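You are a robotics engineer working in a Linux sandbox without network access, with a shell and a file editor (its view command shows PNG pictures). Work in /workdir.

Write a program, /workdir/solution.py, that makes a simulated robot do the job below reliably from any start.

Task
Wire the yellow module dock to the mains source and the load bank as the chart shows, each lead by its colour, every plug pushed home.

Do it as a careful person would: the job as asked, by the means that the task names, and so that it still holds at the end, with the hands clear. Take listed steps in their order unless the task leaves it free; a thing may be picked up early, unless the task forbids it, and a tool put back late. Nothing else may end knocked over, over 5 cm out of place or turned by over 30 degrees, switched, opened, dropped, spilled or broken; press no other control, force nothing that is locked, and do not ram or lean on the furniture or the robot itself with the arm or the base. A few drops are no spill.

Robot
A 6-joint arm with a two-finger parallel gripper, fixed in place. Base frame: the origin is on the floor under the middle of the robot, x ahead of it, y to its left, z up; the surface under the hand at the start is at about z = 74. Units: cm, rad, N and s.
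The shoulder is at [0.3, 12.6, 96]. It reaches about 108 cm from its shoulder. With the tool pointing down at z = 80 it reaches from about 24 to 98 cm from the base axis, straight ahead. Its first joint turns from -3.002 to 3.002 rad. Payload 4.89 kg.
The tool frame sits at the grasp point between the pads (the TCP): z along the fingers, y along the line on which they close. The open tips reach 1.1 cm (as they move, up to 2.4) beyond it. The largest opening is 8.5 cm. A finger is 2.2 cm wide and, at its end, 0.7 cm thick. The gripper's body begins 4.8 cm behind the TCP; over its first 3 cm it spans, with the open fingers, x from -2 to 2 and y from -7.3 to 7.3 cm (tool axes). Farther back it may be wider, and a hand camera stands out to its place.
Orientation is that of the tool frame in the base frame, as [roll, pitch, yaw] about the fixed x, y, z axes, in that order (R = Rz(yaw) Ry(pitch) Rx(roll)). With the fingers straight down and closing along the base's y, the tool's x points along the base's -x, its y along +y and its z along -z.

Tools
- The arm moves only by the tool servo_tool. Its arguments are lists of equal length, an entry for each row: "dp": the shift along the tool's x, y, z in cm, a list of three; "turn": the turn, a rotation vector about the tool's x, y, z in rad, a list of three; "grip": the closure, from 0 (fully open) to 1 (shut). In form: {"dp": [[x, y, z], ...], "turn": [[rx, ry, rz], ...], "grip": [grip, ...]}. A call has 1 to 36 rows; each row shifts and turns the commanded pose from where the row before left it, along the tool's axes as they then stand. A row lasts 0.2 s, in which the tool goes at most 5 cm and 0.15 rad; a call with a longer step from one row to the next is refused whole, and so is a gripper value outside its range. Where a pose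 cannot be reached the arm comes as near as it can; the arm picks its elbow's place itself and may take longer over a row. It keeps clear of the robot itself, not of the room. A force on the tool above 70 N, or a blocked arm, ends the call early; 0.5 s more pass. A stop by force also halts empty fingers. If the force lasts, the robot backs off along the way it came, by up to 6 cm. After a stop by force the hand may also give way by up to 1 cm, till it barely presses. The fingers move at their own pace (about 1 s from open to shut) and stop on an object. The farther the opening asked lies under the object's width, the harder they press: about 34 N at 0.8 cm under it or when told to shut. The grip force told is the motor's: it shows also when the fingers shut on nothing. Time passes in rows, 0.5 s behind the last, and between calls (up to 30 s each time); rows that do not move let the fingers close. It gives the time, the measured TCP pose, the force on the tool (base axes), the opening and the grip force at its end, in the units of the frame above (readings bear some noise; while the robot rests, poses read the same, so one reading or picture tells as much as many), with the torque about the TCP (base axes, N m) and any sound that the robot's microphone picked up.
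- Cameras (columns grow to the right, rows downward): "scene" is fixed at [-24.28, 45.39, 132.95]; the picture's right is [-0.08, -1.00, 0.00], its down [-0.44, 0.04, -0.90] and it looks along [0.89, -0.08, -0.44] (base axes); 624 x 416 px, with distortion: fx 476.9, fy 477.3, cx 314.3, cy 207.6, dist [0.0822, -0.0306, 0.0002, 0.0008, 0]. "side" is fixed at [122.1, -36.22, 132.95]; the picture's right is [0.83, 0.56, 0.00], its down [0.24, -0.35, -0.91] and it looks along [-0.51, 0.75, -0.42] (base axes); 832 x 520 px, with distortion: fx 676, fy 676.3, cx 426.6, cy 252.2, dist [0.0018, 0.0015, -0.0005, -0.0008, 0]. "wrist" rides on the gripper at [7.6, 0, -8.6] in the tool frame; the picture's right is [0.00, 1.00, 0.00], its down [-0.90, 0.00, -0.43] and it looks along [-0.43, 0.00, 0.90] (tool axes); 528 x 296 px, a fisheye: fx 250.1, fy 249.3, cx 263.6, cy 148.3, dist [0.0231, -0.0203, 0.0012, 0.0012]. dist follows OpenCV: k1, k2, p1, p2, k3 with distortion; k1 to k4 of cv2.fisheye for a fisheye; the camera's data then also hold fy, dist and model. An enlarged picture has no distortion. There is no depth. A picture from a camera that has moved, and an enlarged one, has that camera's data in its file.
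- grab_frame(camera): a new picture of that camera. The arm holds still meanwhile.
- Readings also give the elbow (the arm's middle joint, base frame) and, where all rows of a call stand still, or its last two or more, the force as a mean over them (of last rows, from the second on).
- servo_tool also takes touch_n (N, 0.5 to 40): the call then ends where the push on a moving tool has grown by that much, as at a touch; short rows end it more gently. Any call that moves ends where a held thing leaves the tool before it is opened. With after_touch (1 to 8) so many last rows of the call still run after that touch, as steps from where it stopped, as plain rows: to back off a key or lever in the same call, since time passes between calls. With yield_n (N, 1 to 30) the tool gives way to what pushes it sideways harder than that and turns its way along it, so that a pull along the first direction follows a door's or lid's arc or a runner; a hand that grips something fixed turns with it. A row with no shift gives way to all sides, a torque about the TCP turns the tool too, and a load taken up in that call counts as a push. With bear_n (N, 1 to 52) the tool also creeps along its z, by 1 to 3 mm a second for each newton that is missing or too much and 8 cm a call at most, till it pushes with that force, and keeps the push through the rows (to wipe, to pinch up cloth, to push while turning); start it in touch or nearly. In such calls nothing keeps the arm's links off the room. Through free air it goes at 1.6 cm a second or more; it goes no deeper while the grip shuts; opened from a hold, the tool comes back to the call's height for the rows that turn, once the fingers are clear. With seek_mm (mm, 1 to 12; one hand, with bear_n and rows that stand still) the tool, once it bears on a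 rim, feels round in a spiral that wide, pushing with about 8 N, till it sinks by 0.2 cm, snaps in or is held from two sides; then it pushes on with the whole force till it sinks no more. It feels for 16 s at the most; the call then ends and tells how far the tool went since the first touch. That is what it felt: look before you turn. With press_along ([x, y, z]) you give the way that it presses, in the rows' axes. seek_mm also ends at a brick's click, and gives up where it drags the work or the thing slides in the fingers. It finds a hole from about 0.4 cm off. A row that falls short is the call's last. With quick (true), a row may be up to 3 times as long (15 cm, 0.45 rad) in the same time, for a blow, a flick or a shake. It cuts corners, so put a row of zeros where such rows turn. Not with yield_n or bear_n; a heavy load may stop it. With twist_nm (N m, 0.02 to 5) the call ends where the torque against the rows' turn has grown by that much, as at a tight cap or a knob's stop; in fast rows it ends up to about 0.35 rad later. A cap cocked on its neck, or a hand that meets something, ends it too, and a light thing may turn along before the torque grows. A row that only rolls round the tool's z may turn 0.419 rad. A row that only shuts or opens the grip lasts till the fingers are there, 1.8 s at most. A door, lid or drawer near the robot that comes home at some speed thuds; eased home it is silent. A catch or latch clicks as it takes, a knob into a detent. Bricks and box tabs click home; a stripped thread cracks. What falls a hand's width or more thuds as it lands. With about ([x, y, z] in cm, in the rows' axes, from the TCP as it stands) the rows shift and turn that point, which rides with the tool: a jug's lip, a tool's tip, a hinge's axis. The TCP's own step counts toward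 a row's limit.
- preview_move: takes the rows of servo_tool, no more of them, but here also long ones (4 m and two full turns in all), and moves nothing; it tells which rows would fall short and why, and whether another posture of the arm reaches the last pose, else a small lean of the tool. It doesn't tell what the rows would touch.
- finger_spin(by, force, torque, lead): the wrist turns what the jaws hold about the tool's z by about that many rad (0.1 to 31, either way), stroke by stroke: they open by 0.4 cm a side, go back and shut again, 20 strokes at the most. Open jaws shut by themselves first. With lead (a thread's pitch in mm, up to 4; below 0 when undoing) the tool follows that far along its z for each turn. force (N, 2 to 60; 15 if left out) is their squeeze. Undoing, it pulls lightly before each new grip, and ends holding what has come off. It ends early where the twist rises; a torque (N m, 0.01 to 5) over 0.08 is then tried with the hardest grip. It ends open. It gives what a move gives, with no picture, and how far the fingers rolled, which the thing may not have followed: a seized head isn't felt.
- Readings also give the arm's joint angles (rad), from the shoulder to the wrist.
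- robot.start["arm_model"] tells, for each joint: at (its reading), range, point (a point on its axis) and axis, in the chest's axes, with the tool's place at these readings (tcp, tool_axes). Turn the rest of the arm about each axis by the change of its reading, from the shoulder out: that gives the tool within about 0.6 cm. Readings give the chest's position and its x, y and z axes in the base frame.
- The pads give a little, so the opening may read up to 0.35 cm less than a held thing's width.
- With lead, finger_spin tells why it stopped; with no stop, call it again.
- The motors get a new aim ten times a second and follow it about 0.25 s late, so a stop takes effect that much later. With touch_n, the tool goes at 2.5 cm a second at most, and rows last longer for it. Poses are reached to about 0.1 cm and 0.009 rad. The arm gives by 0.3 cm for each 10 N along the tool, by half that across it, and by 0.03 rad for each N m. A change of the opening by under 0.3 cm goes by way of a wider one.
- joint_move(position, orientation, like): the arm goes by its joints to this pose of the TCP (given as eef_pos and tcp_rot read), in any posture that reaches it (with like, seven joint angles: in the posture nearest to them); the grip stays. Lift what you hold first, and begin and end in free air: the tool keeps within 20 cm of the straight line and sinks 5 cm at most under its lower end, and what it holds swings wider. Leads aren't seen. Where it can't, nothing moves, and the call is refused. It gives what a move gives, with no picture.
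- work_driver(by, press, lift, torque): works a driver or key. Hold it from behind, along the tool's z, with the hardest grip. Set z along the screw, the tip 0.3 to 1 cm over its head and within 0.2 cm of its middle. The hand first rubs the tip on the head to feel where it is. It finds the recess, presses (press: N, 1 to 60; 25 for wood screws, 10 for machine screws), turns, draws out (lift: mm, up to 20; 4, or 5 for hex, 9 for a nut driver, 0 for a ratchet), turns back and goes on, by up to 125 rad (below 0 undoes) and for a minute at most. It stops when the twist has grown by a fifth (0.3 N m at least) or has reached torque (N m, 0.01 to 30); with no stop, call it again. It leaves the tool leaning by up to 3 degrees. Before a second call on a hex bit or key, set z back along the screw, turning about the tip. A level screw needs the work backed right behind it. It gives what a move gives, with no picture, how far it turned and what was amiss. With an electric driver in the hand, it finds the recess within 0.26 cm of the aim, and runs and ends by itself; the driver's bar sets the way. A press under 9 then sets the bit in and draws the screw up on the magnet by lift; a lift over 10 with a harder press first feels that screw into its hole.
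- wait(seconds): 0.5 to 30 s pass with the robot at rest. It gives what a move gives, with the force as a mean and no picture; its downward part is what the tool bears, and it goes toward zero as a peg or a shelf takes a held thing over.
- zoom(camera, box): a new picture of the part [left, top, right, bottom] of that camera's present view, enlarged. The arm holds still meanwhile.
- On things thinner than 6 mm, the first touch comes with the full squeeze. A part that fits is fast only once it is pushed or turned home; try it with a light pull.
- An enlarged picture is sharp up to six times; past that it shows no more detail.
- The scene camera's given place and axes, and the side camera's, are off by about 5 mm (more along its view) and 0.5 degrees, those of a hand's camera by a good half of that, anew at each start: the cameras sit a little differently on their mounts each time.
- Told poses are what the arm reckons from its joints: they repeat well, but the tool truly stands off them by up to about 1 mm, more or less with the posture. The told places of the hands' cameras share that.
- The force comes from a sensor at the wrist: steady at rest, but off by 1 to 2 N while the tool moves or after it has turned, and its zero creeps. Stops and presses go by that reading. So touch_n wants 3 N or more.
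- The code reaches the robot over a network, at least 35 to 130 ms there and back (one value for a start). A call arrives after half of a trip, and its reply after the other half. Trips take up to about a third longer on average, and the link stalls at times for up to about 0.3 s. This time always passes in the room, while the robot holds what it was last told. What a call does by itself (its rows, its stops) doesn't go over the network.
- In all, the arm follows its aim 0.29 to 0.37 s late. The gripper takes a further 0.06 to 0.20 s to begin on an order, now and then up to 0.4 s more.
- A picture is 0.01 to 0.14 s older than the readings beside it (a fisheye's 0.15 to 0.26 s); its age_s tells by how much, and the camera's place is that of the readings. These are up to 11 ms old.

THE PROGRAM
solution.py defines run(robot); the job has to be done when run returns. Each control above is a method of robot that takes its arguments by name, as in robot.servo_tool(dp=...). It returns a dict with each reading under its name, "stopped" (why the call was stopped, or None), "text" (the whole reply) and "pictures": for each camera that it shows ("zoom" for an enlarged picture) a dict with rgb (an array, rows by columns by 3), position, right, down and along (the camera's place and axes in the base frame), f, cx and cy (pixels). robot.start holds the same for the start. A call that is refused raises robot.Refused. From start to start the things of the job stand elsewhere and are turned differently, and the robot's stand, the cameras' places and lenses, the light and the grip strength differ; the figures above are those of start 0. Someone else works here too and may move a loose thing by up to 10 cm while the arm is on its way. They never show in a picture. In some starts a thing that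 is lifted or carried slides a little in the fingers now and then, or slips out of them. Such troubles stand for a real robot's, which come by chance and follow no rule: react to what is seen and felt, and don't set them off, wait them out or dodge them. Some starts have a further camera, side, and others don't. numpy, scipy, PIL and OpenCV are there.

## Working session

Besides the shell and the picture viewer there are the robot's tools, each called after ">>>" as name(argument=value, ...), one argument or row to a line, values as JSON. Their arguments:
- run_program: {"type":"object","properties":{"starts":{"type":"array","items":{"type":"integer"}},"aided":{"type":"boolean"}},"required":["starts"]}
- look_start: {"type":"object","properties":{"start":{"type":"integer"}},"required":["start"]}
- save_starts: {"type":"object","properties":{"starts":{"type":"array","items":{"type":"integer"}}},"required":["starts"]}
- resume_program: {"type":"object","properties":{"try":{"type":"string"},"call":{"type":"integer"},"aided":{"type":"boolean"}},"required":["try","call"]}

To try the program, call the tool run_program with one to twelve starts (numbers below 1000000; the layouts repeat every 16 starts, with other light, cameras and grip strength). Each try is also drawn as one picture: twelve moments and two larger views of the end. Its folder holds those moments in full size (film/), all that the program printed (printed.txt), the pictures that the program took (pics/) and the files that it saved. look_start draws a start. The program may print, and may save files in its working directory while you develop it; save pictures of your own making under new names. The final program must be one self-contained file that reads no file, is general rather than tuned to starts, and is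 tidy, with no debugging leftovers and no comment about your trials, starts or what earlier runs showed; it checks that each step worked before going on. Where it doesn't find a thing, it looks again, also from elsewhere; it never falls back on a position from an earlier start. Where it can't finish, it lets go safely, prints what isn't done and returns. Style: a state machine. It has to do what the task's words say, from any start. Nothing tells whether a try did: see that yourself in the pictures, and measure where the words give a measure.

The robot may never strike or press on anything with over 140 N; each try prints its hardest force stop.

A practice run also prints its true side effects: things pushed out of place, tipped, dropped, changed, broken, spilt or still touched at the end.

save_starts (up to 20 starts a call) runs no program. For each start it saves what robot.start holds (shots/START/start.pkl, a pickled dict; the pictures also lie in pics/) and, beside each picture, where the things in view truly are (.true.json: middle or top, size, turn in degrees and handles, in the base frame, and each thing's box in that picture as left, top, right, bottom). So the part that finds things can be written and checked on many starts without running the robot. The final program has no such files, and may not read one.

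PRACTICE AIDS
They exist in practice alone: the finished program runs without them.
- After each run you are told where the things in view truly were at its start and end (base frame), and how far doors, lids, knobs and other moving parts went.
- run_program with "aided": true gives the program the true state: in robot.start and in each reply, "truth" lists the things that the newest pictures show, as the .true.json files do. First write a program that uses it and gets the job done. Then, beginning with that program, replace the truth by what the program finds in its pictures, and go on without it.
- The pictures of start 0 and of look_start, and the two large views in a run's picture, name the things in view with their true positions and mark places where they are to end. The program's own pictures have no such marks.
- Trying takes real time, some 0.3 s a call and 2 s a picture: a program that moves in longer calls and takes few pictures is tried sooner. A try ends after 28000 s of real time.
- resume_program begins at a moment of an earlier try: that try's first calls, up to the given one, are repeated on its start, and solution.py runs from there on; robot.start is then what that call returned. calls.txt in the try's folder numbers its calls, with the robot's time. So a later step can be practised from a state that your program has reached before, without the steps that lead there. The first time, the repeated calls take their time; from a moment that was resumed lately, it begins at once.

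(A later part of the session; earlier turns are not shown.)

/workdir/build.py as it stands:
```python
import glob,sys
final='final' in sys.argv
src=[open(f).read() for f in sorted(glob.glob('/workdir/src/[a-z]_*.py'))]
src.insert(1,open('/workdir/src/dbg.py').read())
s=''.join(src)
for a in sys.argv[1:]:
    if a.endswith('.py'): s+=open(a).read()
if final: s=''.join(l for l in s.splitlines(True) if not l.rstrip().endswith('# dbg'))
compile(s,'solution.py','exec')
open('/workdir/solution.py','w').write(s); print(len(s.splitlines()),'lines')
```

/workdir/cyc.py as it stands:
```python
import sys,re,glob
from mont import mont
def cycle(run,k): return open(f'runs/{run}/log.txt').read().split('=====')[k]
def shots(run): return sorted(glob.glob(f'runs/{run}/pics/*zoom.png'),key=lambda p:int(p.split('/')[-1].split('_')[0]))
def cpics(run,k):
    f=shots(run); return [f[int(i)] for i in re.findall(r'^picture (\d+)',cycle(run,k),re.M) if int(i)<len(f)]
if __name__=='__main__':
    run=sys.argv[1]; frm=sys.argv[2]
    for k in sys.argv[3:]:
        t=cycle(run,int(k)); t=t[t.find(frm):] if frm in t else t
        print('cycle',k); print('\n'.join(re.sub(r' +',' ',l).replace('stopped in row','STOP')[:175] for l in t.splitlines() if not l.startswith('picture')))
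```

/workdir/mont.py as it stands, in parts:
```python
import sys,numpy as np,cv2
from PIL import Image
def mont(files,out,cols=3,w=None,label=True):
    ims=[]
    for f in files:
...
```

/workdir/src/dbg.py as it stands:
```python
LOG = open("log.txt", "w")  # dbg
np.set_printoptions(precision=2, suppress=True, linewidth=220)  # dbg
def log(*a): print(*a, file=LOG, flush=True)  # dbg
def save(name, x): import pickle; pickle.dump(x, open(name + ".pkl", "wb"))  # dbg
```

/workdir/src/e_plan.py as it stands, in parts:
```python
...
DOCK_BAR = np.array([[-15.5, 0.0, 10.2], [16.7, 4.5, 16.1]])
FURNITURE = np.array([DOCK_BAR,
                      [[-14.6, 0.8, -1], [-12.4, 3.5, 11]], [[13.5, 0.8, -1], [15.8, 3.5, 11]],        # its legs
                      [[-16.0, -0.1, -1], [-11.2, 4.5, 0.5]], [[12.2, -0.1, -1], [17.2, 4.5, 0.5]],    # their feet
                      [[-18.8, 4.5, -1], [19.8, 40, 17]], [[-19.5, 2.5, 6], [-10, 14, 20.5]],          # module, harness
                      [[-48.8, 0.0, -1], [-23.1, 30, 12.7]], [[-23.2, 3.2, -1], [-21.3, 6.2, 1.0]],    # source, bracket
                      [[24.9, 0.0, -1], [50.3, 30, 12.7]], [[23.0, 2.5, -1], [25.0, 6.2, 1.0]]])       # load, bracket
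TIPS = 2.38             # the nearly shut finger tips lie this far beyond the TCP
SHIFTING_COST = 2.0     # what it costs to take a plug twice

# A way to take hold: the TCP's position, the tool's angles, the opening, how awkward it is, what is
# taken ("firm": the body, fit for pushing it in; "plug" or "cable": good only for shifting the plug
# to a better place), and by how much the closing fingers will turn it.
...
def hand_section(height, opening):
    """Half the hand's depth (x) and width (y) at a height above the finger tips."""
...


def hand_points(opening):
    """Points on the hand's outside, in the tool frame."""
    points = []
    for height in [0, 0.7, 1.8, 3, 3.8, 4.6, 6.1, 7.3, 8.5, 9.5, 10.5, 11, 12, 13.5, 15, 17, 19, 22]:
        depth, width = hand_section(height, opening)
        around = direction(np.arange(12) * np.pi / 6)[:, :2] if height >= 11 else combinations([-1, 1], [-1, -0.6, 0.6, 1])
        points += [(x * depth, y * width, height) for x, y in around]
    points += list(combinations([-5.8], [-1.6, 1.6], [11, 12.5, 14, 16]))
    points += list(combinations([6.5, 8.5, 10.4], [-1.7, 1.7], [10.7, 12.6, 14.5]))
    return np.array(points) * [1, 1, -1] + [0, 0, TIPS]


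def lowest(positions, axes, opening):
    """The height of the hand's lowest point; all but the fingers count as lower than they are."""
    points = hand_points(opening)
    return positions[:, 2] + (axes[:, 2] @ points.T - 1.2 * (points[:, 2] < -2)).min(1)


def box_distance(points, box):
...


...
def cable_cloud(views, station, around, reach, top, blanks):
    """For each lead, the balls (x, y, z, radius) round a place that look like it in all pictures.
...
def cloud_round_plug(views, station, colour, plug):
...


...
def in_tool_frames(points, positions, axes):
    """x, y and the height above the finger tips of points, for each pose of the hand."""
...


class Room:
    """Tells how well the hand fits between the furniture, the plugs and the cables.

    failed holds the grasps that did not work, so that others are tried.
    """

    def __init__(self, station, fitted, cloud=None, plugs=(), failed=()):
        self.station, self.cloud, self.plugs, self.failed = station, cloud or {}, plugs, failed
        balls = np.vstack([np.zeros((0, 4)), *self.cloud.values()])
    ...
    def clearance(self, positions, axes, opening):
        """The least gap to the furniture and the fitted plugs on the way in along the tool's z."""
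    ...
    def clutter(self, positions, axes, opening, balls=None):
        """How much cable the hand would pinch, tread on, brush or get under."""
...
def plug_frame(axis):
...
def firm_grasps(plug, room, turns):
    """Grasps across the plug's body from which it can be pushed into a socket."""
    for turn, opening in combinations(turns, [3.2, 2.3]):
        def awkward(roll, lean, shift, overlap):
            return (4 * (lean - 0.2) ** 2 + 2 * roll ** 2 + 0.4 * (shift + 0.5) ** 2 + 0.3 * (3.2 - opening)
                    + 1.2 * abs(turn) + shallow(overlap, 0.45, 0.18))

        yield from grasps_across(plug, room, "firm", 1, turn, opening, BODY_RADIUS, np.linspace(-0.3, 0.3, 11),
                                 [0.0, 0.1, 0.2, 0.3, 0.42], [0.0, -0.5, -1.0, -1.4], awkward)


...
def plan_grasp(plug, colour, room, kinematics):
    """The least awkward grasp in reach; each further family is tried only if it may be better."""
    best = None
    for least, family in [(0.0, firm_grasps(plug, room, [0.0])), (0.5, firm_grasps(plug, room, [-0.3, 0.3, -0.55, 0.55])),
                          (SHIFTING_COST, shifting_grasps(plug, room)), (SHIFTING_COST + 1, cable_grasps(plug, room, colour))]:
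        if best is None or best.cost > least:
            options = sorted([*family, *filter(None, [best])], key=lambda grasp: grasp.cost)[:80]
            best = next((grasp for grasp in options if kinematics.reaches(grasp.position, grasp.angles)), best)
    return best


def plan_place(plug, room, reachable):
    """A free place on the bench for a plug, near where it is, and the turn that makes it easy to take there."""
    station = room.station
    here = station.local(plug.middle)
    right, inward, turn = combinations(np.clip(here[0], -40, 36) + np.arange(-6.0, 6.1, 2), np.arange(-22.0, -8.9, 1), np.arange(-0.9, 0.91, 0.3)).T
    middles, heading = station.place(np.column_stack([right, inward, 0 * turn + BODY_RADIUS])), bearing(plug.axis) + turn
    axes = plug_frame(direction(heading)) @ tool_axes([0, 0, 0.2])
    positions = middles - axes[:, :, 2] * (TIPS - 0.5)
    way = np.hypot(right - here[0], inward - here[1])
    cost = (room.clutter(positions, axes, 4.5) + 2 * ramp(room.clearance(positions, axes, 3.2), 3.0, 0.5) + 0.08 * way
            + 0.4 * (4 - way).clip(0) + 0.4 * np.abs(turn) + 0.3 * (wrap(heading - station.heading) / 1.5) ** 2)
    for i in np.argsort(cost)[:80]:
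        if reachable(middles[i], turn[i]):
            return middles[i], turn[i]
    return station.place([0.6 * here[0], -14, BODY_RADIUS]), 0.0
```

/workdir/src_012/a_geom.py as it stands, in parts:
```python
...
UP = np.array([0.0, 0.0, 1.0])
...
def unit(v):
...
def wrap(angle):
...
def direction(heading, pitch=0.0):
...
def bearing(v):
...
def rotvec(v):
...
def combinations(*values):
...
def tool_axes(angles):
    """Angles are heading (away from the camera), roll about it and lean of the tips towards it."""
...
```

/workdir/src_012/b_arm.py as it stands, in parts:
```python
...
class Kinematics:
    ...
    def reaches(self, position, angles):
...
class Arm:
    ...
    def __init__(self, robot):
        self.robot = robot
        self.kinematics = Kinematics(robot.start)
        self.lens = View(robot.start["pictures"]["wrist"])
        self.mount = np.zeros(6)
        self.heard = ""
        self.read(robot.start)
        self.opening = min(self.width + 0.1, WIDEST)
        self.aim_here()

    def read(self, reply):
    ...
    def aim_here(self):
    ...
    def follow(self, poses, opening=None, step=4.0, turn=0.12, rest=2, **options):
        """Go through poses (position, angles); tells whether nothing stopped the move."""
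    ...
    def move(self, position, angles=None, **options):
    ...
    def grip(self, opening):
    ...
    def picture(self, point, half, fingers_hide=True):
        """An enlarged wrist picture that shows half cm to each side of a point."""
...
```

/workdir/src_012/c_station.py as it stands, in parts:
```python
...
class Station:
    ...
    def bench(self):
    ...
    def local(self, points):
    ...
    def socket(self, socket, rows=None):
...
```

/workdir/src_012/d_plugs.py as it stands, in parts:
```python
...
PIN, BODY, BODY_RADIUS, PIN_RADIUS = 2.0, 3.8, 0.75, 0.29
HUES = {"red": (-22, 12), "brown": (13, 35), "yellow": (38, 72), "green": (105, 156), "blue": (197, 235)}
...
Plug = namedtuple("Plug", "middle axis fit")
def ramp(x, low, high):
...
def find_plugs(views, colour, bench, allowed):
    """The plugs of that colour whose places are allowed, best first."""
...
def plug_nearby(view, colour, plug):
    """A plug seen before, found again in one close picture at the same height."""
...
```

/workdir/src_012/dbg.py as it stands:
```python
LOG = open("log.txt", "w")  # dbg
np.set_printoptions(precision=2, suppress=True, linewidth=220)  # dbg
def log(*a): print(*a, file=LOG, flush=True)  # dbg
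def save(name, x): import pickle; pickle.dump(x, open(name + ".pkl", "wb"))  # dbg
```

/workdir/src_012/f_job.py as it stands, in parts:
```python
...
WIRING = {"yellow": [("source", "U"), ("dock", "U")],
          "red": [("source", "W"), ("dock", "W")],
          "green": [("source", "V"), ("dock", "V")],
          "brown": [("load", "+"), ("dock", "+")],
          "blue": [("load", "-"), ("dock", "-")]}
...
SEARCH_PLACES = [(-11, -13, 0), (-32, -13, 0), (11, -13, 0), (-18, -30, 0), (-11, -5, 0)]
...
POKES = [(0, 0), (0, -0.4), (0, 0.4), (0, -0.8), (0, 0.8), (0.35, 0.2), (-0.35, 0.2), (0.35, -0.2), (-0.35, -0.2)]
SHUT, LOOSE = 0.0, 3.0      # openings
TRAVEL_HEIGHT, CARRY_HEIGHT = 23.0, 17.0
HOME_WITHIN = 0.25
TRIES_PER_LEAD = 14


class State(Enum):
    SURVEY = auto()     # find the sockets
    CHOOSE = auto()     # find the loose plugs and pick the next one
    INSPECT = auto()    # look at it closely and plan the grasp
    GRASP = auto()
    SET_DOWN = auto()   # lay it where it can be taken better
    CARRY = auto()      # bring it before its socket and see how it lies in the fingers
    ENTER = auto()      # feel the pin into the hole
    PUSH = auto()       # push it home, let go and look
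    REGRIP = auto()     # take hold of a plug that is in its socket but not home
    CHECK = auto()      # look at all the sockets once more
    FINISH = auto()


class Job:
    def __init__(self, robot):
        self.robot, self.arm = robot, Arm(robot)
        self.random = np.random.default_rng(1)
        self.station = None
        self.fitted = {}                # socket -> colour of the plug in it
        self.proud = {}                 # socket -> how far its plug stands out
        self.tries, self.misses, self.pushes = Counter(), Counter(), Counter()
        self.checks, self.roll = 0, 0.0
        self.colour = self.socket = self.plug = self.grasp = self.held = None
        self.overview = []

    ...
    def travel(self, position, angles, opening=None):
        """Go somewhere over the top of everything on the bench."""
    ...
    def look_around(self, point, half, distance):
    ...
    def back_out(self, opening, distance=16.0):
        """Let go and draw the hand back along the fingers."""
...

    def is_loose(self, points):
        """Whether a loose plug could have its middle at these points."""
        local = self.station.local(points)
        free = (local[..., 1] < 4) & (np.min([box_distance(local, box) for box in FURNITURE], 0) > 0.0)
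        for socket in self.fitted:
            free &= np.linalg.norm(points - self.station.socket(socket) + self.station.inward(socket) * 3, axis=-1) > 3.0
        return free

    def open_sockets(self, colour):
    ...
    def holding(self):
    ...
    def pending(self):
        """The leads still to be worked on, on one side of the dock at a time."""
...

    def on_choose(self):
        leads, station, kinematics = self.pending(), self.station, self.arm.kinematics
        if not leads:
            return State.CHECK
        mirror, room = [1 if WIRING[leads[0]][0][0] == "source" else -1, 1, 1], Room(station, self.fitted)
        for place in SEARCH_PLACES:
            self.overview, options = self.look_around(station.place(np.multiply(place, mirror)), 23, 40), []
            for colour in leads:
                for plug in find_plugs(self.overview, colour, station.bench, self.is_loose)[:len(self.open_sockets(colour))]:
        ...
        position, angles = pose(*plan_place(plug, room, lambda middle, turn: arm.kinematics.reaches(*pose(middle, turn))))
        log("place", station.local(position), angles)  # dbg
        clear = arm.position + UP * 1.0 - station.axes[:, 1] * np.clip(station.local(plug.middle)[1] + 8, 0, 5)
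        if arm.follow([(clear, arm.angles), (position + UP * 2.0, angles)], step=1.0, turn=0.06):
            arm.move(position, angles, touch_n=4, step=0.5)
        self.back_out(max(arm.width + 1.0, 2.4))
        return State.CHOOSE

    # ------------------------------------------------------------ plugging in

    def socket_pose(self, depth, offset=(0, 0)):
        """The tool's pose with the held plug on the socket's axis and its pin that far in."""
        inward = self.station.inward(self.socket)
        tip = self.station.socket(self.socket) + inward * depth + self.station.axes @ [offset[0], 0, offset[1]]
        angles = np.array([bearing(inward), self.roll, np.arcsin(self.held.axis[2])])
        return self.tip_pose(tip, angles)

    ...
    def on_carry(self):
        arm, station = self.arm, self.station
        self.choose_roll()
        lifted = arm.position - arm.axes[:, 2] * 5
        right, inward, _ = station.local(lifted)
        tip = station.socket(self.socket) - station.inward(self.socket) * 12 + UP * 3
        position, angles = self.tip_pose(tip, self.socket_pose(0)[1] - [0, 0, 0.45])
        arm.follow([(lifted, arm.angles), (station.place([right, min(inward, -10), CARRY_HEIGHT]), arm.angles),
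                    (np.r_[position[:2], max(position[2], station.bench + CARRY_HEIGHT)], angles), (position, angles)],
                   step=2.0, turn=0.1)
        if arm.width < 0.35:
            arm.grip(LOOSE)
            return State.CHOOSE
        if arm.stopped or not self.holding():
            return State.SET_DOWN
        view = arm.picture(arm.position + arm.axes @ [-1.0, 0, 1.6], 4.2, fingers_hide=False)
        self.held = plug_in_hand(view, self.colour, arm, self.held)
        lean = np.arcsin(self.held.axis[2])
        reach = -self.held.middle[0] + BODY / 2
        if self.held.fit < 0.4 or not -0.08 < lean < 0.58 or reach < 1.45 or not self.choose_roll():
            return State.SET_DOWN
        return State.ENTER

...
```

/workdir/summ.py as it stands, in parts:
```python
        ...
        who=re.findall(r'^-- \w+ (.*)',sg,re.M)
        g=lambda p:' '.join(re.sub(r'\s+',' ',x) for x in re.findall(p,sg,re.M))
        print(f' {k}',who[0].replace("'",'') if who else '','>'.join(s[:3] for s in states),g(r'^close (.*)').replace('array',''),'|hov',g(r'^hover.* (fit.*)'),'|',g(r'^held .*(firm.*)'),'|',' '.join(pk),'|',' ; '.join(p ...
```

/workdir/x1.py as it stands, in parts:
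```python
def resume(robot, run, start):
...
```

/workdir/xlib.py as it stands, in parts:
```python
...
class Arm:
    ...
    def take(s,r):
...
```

View /workdir/pics/m.png

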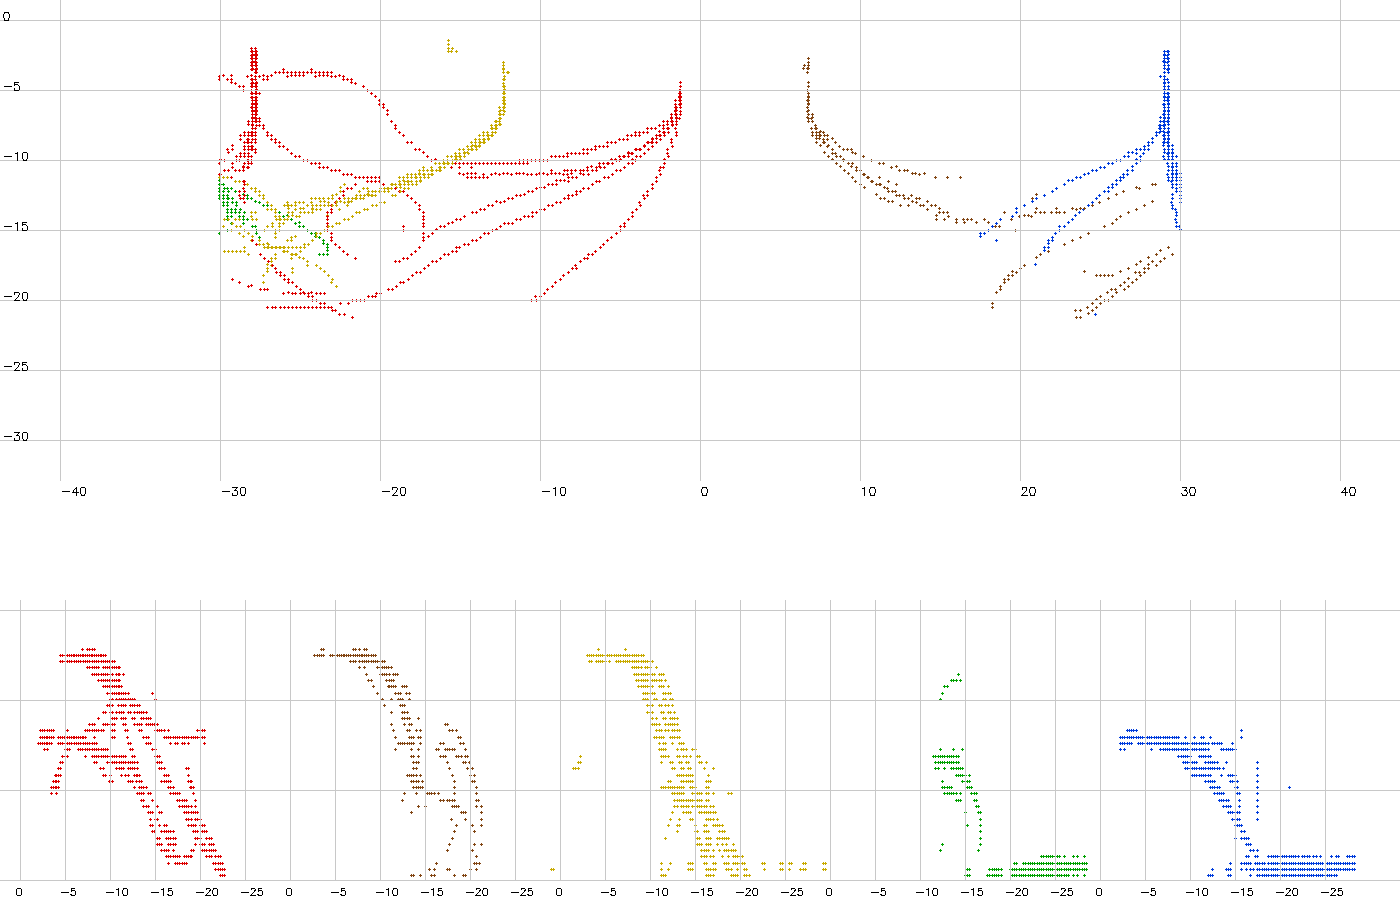

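```bash
cd /workdir && python3 - <<'E'
s=open('src/e_plan.py').read()
s=s.replace('''SHIFTING_COST = 2.0     # what it costs to take a plug twice
''','''SHIFTING_COST = 2.0     # what it costs to take a plug twice
# How a cable hangs from a dock socket: towards its box, into the panel and above the bench.
ARC = np.array([[0, -2, 12.4], [0, -7, 12.4], [3, -10, 11.5], [7, -12, 9], [11, -14, 6], [15, -16, 3]])
''')
s=s.replace('''def lowest(positions''','''def depth_in_hand(x, y, height, opening):
    """How deep points lie in the space that the hand sweeps as it comes along its fingers."""
    depth, width = hand_section(np.minimum(height, 10.5), opening)
    return np.max([np.min([depth - np.abs(x), width - np.abs(y), height], 0),
                   np.minimum(4.6 - np.hypot(x, y), height - 11),
                   np.min([10.4 - x, x, 1.7 - np.abs(y), height - 10.7], 0)], 0)


def lowest(positions''')
s=s.replace('''        depth, width = hand_section(height, opening)
        inside = ramp(np.min([depth - np.abs(x), width - np.abs(y), height], 0) + balls[:, 3], -0.25, 0.1)
''','''        inside = ramp(depth_in_hand(x, y, height, opening) + balls[:, 3], -0.25, 0.1)
''')
s=s.replace('''class Room:''','''def arc_balls(station, socket):
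    """Balls round the place where the plug and the cable of a dock socket will hang."""
    right = station.local(station.socket(socket))[0]
    line = np.vstack([np.linspace(a, b, 6) for a, b in zip(ARC, ARC[1:])]) * [np.sign(right), 1, 1] + [right, 0, 0]
    return np.column_stack([station.place(line), np.full(len(line), 1.2)])


def touches(grasp, balls, margin=0.0):
    x, y, height = in_tool_frames(balls[:, :3], grasp.position[None], tool_axes(grasp.angles)[None])
    return bool(np.any(depth_in_hand(x, y, height, grasp.opening) + balls[:, 3] + margin > 0))


class Room:''')
s=s.replace('''[0.0, 0.1, 0.2, 0.3, 0.42], [0.0, -0.5, -1.0, -1.4], awkward)''','''[0.0, 0.1, 0.2, 0.3, 0.4, 0.5], [0.0, -0.5, -1.0, -1.4], awkward)''')
s=s.replace("[-0.3, 0.3, -0.55, 0.55]","[-0.3, 0.3, -0.55, 0.55, -0.75, 0.75]")
old=s[s.index('def plan_place'):]
s=s.replace(old,'''def plan_place(plug, room, pose, kinematics):
    """The tool's pose for laying a held plug in a free place near by, where it is easy to take.

    pose gives the tool's position and angles from the plug's middle and its turn.
    """
    station = room.station
    here = station.local(plug.middle)
    right, inward, turn = combinations(np.clip(here[0], -40, 36) + np.arange(-8.0, 8.1, 2), np.arange(-26.0, -8.9, 1), np.arange(-0.9, 0.91, 0.3)).T
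    middles, heading = station.place(np.column_stack([right, inward, 0 * turn + BODY_RADIUS])), bearing(plug.axis) + turn
    axes = plug_frame(direction(heading)) @ tool_axes([0, 0, 0.2])
    positions = middles - axes[:, :, 2] * (TIPS - 0.5)
    way = np.hypot(right - here[0], inward - here[1])
    cost = (room.clutter(positions, axes, 4.5) + 2 * ramp(room.clearance(positions, axes, 3.2), 3.0, 0.5) + 0.08 * way
            + 0.4 * (4 - way).clip(0) + 0.4 * np.abs(turn) + 0.3 * (wrap(heading - station.heading) / 1.5) ** 2)
    options = []
    for i in np.argsort(cost)[:60]:
        position, angles = pose(middles[i], turn[i])
        hand = position[None], tool_axes(angles)[None], 3.0
        if room.clearance(*hand)[0] > 0.5 and kinematics.reaches(position, angles):
            options.append((cost[i] + room.clutter(*hand)[0], position, angles))
    return min(options, key=lambda option: option[0])[1:] if options else pose(station.place([0.6 * here[0], -18, BODY_RADIUS]), 0.0)
''')
open('src/e_plan.py','w').write(s)

s=open('src/b_arm.py').read()
s=s.replace('''        self.heard = ""
''','''        self.heard = ""
        self.wary = False       # a cable may have caught on the hand, so all moves end at a light pull
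''')
s=s.replace('''        self.aim_here()
        path =''','''        if self.wary:
            options.setdefault("touch_n", 10)
        self.aim_here()
        path =''')
open('src/b_arm.py','w').write(s)

s=open('src/f_job.py').read()
s=s.replace("TRIES_PER_LEAD = 14","TRIES_PER_LEAD = 20")
s=s.replace("TRAVEL_HEIGHT, CARRY_HEIGHT = 23.0, 17.0","TRAVEL_HEIGHT, CARRY_HEIGHT, FREE_HEIGHT = 23.0, 17.0, 36.0")
s=s.replace('''        self.random = np.random.default_rng(1)
''','')
s=s.replace('''        self.tries, self.misses, self.pushes = Counter(), Counter(), Counter()
''','''        self.tries, self.misses, self.pushes, self.asides = Counter(), Counter(), Counter(), Counter()
        self.failed = []                # grasps not to be repeated
        self.make_room_for = None       # the socket out of whose way the chosen plug is to be laid
''')
s=s.replace('''    def is_loose(self''','''    def come_free(self):
        """Rise gently; if a cable has caught on the hand, tilt the hand till it slides off."""
        arm = self.arm
        for tilt in [arm.angles[1:], (0.9, 0), (-0.9, 0), (0, 0.9), (0, -0.7), (1.2, 0.3), (-1.2, 0.3)]:
            angles = [arm.angles[0], *tilt]
            arm.move(arm.position, angles)
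            arm.move(np.r_[arm.position[:2], self.station.bench + FREE_HEIGHT], angles)
            if not arm.stopped:
                break
            slack = arm.position + unit(arm.force * [1, 1, 0] + 1e-6) * 2 - UP * 4
            arm.move(np.r_[slack[:2], max(slack[2], self.station.bench + CARRY_HEIGHT)])
        arm.wary = False

    def is_loose(self''')
s=s.replace('''        free = (local[..., 1] < 4) & (np.min([box_distance(local, box) for box in FURNITURE], 0) > 0.0)
''','''        free = (local[..., 1] < 4) & (np.min([box_distance(local, box) for box in FURNITURE], 0) > 0.0)
        free &= box_distance(local, DOCK_BAR) > 2.0
''')
old=s[s.index('    def on_choose'):s.index('    # ------------------------------------------------------------ plugging in')]
new='''    def loose_plugs(self, views, leads):
        return [(colour, plug) for colour in leads
                for plug in find_plugs(views, colour, self.station.bench, self.is_loose)[:len(self.open_sockets(colour))]]

    def search(self, leads):
        """The loose plugs of these leads, from the first place at which any show."""
        mirror = [1 if WIRING[leads[0]][0][0] == "source" else -1, 1, 1]
        for place in SEARCH_PLACES:
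            self.overview = self.look_around(self.station.place(np.multiply(place, mirror)), 23, 40)
            found = self.loose_plugs(self.overview, leads)
            if found:
                return found
        return []

    def on_choose(self):
        """Take the plugs from the panels outward, and hang no cable from the dock over a loose plug."""
        if self.arm.wary:
            self.come_free()
        leads, station = self.pending(), self.station
        if not leads:
            return State.CHECK
        found = self.search(leads)
        if not found:
            self.tries.update(dict.fromkeys(leads, 5))
            self.misses.update(dict.fromkeys(leads, 3))
            return State.CHOOSE
        room = Room(station, self.fitted, plugs=[plug for _, plug in found], failed=self.failed)
        arcs = {lead: arc_balls(station, WIRING[lead][1]) for lead in leads if WIRING[lead][1] not in self.fitted}
        options = []
        for colour, plug in found:
            grasp = plan_grasp(plug, colour, room, self.arm.kinematics)
            under = [lead for lead in arcs if lead != colour and self.asides[colour] < 2 and self.misses[colour] < 3
                     and (touches(grasp, arcs[lead]) if grasp else True)]
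            cost = ((grasp.cost if grasp else 5.0) - 0.3 * station.local(plug.middle)[1] + 6 * (1 - plug.fit)
                    + self.misses[colour] + 3 * len(self.open_sockets(colour)) - 2 * bool(under))
            options.append(Option(cost, colour, plug, under))
            log("plug", colour, station.local(plug.middle), plug.axis @ station.axes, "fit %.2f" % plug.fit, grasp and (round(grasp.cost, 2), grasp.kind), under, "%.1f" % cost)  # dbg
        options.sort(key=lambda option: option.cost)
        blocked = {lead for option in options for lead in option.under if len(self.open_sockets(lead)) == 1}
        choice = next((option for option in options if option.colour not in blocked), options[0])
        self.colour, self.plug, self.make_room_for = choice.colour, choice.plug, None
        self.socket = self.open_sockets(self.colour)[0]
        if self.colour in blocked and choice.under:
            self.make_room_for = WIRING[choice.under[0]][1]
            self.asides[self.colour] += 1
        self.tries[self.colour] += 1
        return State.INSPECT

    def missed(self):
        self.misses[self.colour] += 1
        return State.CHOOSE

    def on_inspect(self):
        station = self.station
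        views = self.look_around(self.plug.middle, 11, 35)
        found = self.loose_plugs(views, [lead for lead in WIRING if self.open_sockets(lead)])
        options = []
        for colour, plug in found:
            if colour == self.colour and plug.fit > 0.6:
                cloud = cloud_round_plug(views, station, colour, plug)
                room = Room(station, self.fitted, cloud, [other for _, other in found], self.failed)
                grasp = plan_grasp(plug, colour, room, self.arm.kinematics)
                if grasp:
                    apart = min(np.linalg.norm(plug.middle - self.plug.middle), 4.0)
                    options.append((grasp.cost + 0.5 * apart - 6 * plug.fit, plug, grasp, room))
        if not options:
            return self.missed()
        _, self.plug, self.grasp, room = min(options, key=lambda option: option[0])
        self.arm.wary = bool(self.fitted) and touches(self.grasp, room.balls[room.balls[:, 2] > station.bench + 5], 1.5)
        log("close", station.local(self.plug.middle), self.plug.axis @ station.axes, "fit %.2f" % self.plug.fit, self.grasp.kind, self.grasp.angles, "o%.1f t%.2f c%.2f" % (self.grasp.opening, self.grasp.turn, self.grasp.cost), "wary" * self.arm.wary, self.make_room_for or "")  # dbg
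        return State.GRASP

    def give_up_grasp(self):
        self.failed.append(self.grasp)
        self.back_out(self.grasp.opening)
        return self.missed()

    def on_grasp(self):
        arm, grasp, plug = self.arm, self.grasp, self.plug
        way = tool_axes(grasp.angles)[:, 2]
        self.travel(grasp.position - way * 20, grasp.angles, grasp.opening)
        if not arm.move(grasp.position - way * 8) or not arm.move(grasp.position - way * 4, grasp.angles, touch_n=10):
            return self.give_up_grasp()
        if grasp.kind != "cable":
            plug = plug_nearby(arm.picture(plug.middle, 5.5, fingers_hide=False), self.colour, plug)
            log("hover", (plug.middle - self.plug.middle) @ plug_frame(plug.axis), "%.2f fit %.2f" % (wrap(bearing(plug.axis) - bearing(self.plug.axis)), plug.fit))  # dbg
            if plug.fit < 0.55 * self.plug.fit:
                return self.give_up_grasp()
        position = grasp.position + plug.middle - self.plug.middle
        arm.move(position - way * 1.8, grasp.angles, touch_n=6, rest=1)
        if not arm.stopped:
            arm.move(position, grasp.angles, touch_n=5, step=0.4)
        if (position - arm.position) @ way > (0.5 if grasp.kind == "plug" else 0.3):
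            return self.give_up_grasp()
        arm.grip(SHUT)
        if arm.width < NOTHING:
            return self.give_up_grasp()
        middle, axis = plug.middle, plug.axis
        if grasp.kind != "cable":
            pivot, turn = position + way * (TIPS - 0.5), rotvec(UP * grasp.turn)
            middle, axis = pivot + turn @ (middle - pivot), turn @ axis
        between = [1, grasp.kind == "cable", 1]
        self.held = Plug(arm.axes.T @ (middle - arm.position) * between, unit(arm.axes.T @ axis * between), 1.0)
        if grasp.kind == "firm" and self.holding() and not self.make_room_for:
            return State.CARRY
        self.failed.append(grasp)
        return State.SET_DOWN

    def on_set_down(self):
        arm, station = self.arm, self.station
        plug = Plug(arm.position + arm.axes @ self.held.middle, arm.axes @ self.held.axis, 1.0)
        around = station.place([station.local(plug.middle)[0], -16, 0])
        cloud = cable_cloud(self.overview, station, around, 14.0, 13.0, {lead: None for lead in HUES if lead != self.colour})
        if self.make_room_for:
            cloud["arc"] = np.repeat(arc_balls(station, self.make_room_for) + [0, 0, 0, 1.0], 20, 0)
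        level = arm.angles.copy()
        if self.grasp.kind != "cable":
            level[2] = np.clip(np.arctan(-self.held.axis[2] / self.held.axis[0]), -0.45, 0.6)

        def pose(middle, turn):
            angles = level + [turn, 0, 0]
            position = middle - tool_axes(angles) @ self.held.middle
            position[2] += max(0, station.bench + 0.2 - lowest(position[None], tool_axes(angles)[None], 2.6)[0])
            return position, angles

        position, angles = plan_place(plug, Room(station, self.fitted, cloud), pose, arm.kinematics)
        log("place", station.local(position), angles)  # dbg
        arm.wary = bool(self.fitted)
        clear = arm.position + UP * 1.0 - station.axes[:, 1] * np.clip(station.local(arm.position)[1] + 9, 0, 5)
        if arm.follow([(clear, arm.angles), (position + UP * 2.0, angles)], step=1.0, turn=0.06, touch_n=8):
            arm.move(position, angles, touch_n=4, step=0.5)
        self.back_out(max(arm.width + 1.0, 2.4))
        return State.CHOOSE

'''
s=s.replace(old,new)
s=s.replace('''SHUT, LOOSE = 0.0, 3.0      # openings''','''SHUT, NOTHING, LOOSE = 0.0, 0.2, 3.0      # openings''')
s=s.replace("if arm.width < 0.35:","if arm.width < NOTHING:")
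s=s.replace('''

class State(Enum):''','''
# A loose plug that could be taken next, and the leads whose cables would hang over it.
Option = namedtuple("Option", "cost colour plug under")


class State(Enum):''')
open('src/f_job.py','w').write(s)
E
grep -n "^2[56][0-9] " runs/012_start4/calls.txt | sed -n 8,16p; sed -i 's/g=lambda p:/g=lambda p:/' summ.py
cat > x2.py <<'E'

def run(robot):
    job = resume(robot, "012_start4", 4)
    job.arm.wary = True
    job.arm.opening = 2.4
    log("F", job.arm.force, robot.start["wrist_torque"])
    job.come_free()
    log("free", job.arm.force)
    job.look_around(job.station.place([-11, -13, 0]), 23, 40)
E
python3 build.py x1.py x2.py
```

```text
257:257 505.2 s servo_tool
258:258 505.3 s zoom
259:259 509.1 s servo_tool
260:260 509.2 s zoom
261:261 511.9 s servo_tool
262:262 511.9 s zoom
263:263 514.6 s servo_tool
264:264 514.7 s zoom
265:265 520.6 s servo_tool
1418 lines
```

```bash
cd /workdir && grep -nE " (43[0-9]|44[0-9])\.[0-9] s" runs/012_start4/calls.txt; head -3 runs/012_start4/calls.txt
```

```text
218:218 431.3 s servo_tool
219:219 432.8 s servo_tool
220:220 436.2 s servo_tool
221:221 438.0 s servo_tool
222:222 439.7 s servo_tool
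223:223 441.8 s servo_tool
224:224 444.0 s servo_tool
225:225 444.1 s zoom
226:226 446.3 s servo_tool
227:227 446.4 s zoom
228:228 449.9 s servo_tool
1 3.2 s servo_tool
2 3.3 s zoom
3 5.8 s servo_tool
```

>>> resume_program(
  try="012_start4",
  call=222,
)

```text
start 4: the program ran to its end; ended at 472 s after 11 calls; force stops 0; side effects: none; picture: runs/013_start4/film.png
truly, at the start (base frame, cm): yellow power lead middle [49.2, 57.9, 74.4]; yellow test plug middle [59.4, 45.5, 74.7], turned -133.0 degrees; yellow test plug middle [63.2, 47.7, 74.7], turned 49.0 degrees; green power lead middle [35.6, 48.1, 74.3]; green test plug middle [43.3, 33.2, 74.7], turned -146.0 degrees; green test plug middle [46.9, 35.7, 74.7], turned -146.0 degrees; red power lead middle [50.5, 46.7, 74.3]; red test plug middle [54.3, 30.4, 74.7], turned -165.0 degrees; red test plug middle [58.3, 31.7, 74.7], turned -160.0 degrees; brown power lead middle [84.8, 27.0, 79.8]; brown test plug middle [70.7, 28.8, 74.7], turned 76.0 degrees; brown test plug middle [71.8, 33.1, 74.7], turned -104.0 degrees; blue power lead middle [80.5, 16.9, 74.3]; blue test plug middle [63.8, 18.7, 74.7], turned 77.0 degrees; blue test plug middle [64.8, 22.9, 74.7], turned 77.0 degrees
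truly, at the end (base frame, cm): yellow power lead middle [47.9, 57.2, 74.3]; yellow test plug middle [54.9, 42.5, 74.8], turned -127.0 degrees; yellow test plug middle [63.2, 47.7, 74.8], turned -132.0 degrees; green power lead middle [45.0, 45.9, 80.2]; green test plug middle [63.7, 47.1, 86.4], turned -45.0 degrees; green test plug middle [44.8, 66.0, 81.8], turned -42.0 degrees; red power lead middle [49.0, 44.2, 80.6]; red test plug middle [67.6, 43.3, 86.4], turned 132.0 degrees; red test plug middle [48.7, 62.2, 81.8], turned -45.0 degrees; brown power lead middle [84.8, 27.0, 79.8]; brown test plug middle [70.7, 28.8, 74.7], turned 76.0 degrees; brown test plug middle [71.8, 33.1, 74.7], turned -104.0 degrees; blue power lead middle [80.5, 16.9, 74.3]; blue test plug middle [63.8, 18.7, 74.7], turned 77.0 degrees; blue test plug middle [64.8, 22.9, 74.7], turned 77.0 degrees; docked power module middle [85.4, 58.6, 84.2], turned -45.0 degrees
```

```bash
cd /workdir && cut -c1-190 runs/013_start4/log.txt; python3 -c "
from cyc import *
mont(shots('013_start4')+[sorted(glob.glob('runs/013_start4/film/*'))[k] for k in (2,6,10)],'pics/m.png',3,440)"
```

```text
F [0.15 0.27 0.55] [-0.06, -0.05, 0.02]
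move 441.0 [54.07 42.2  77.33] [-0.56  0.3   0.31] err [0.   0.   0.01] F [0.59 0.48 0.34] w 2.45  
move 449.0 [ 54.07  42.2  110.  ] [-0.56  0.3   0.31] err [  0.11   0.01 -15.66] F [ 2.2  2.4 -3.8] w 2.4  stopped in row 6: the force on the tool changed by
move 451.6 [55.53 43.68 91.  ] [-0.56  0.3   0.31] err [-0.14 -0.08  0.14] F [-0.12 -0.07 -0.16] w 2.45  
move 453.9 [55.39 43.6  91.14] [-0.56  0.9   0.  ] err [0.04 0.01 0.03] F [-1.73  1.14 -0.02] w 2.45  
move 462.5 [ 55.43  43.61 110.  ] [-0.56  0.9   0.  ] err [-0.05  0.01 -0.05] F [-0.02  0.11 -0.22] w 2.45  
free [-0.02  0.11 -0.22]
move 466.5 [ 61.99  36.4  102.62] [ 0.79  0.35 -0.1 ] err [-0.03 -0.02  0.01] F [-1.17 -2.31 -1.49] w 2.45  
picture 0
move 469.3 [ 43.65  32.82 101.77] [0.79 0.   0.42] err [-0.04  0.05 -0.02] F [-0.94 -2.31 -1.25] w 2.45  
picture 1
move 472.1 [ 47.2   51.16 102.62] [ 0.79 -0.35 -0.1 ] err [-0.02 -0.01  0.07] F [-0.05 -3.12 -0.84] w 2.45  
picture 2
```

View /workdir/pics/m.png

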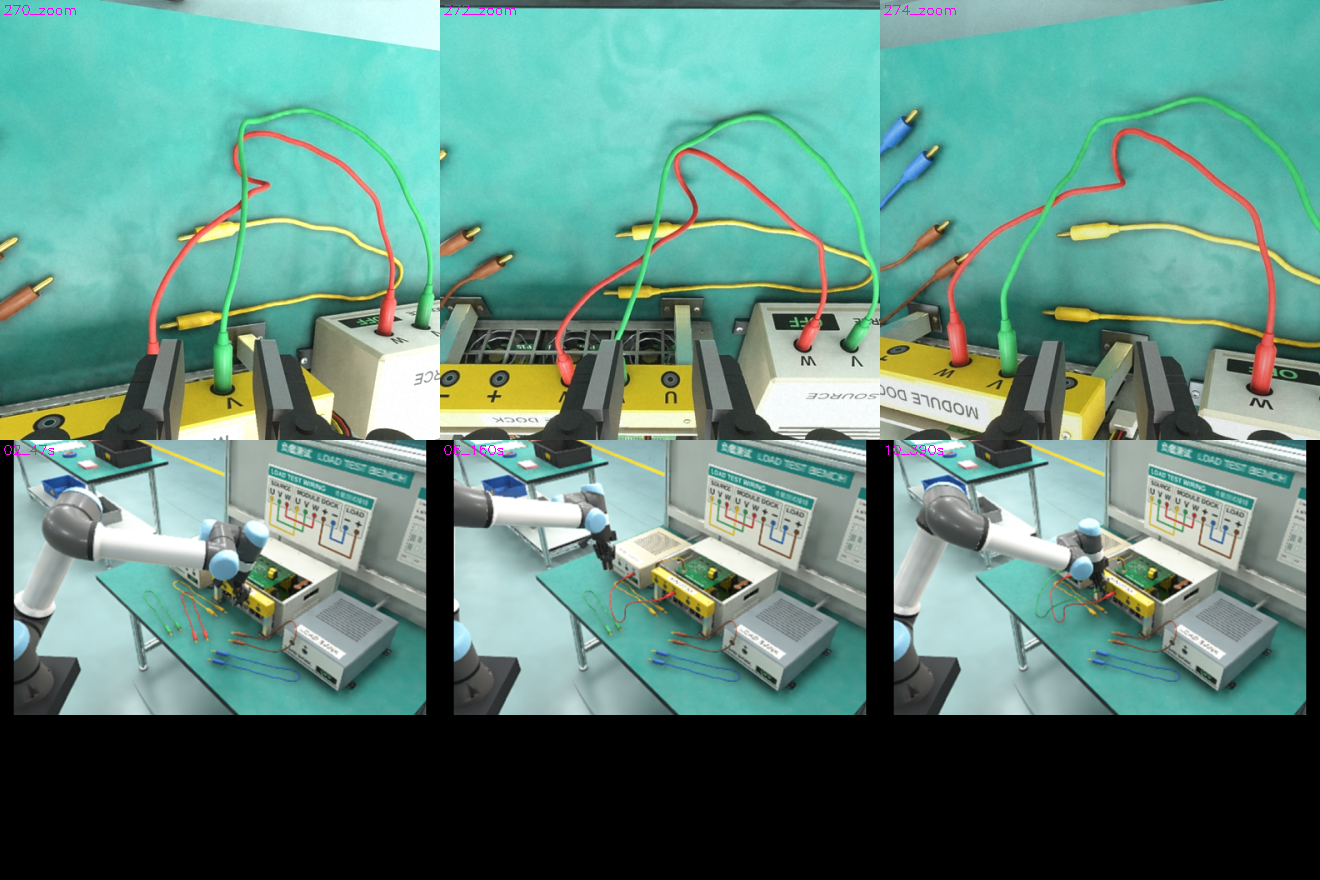

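```bash
cd /workdir && python3 build.py
```

```text
1397 lines
```

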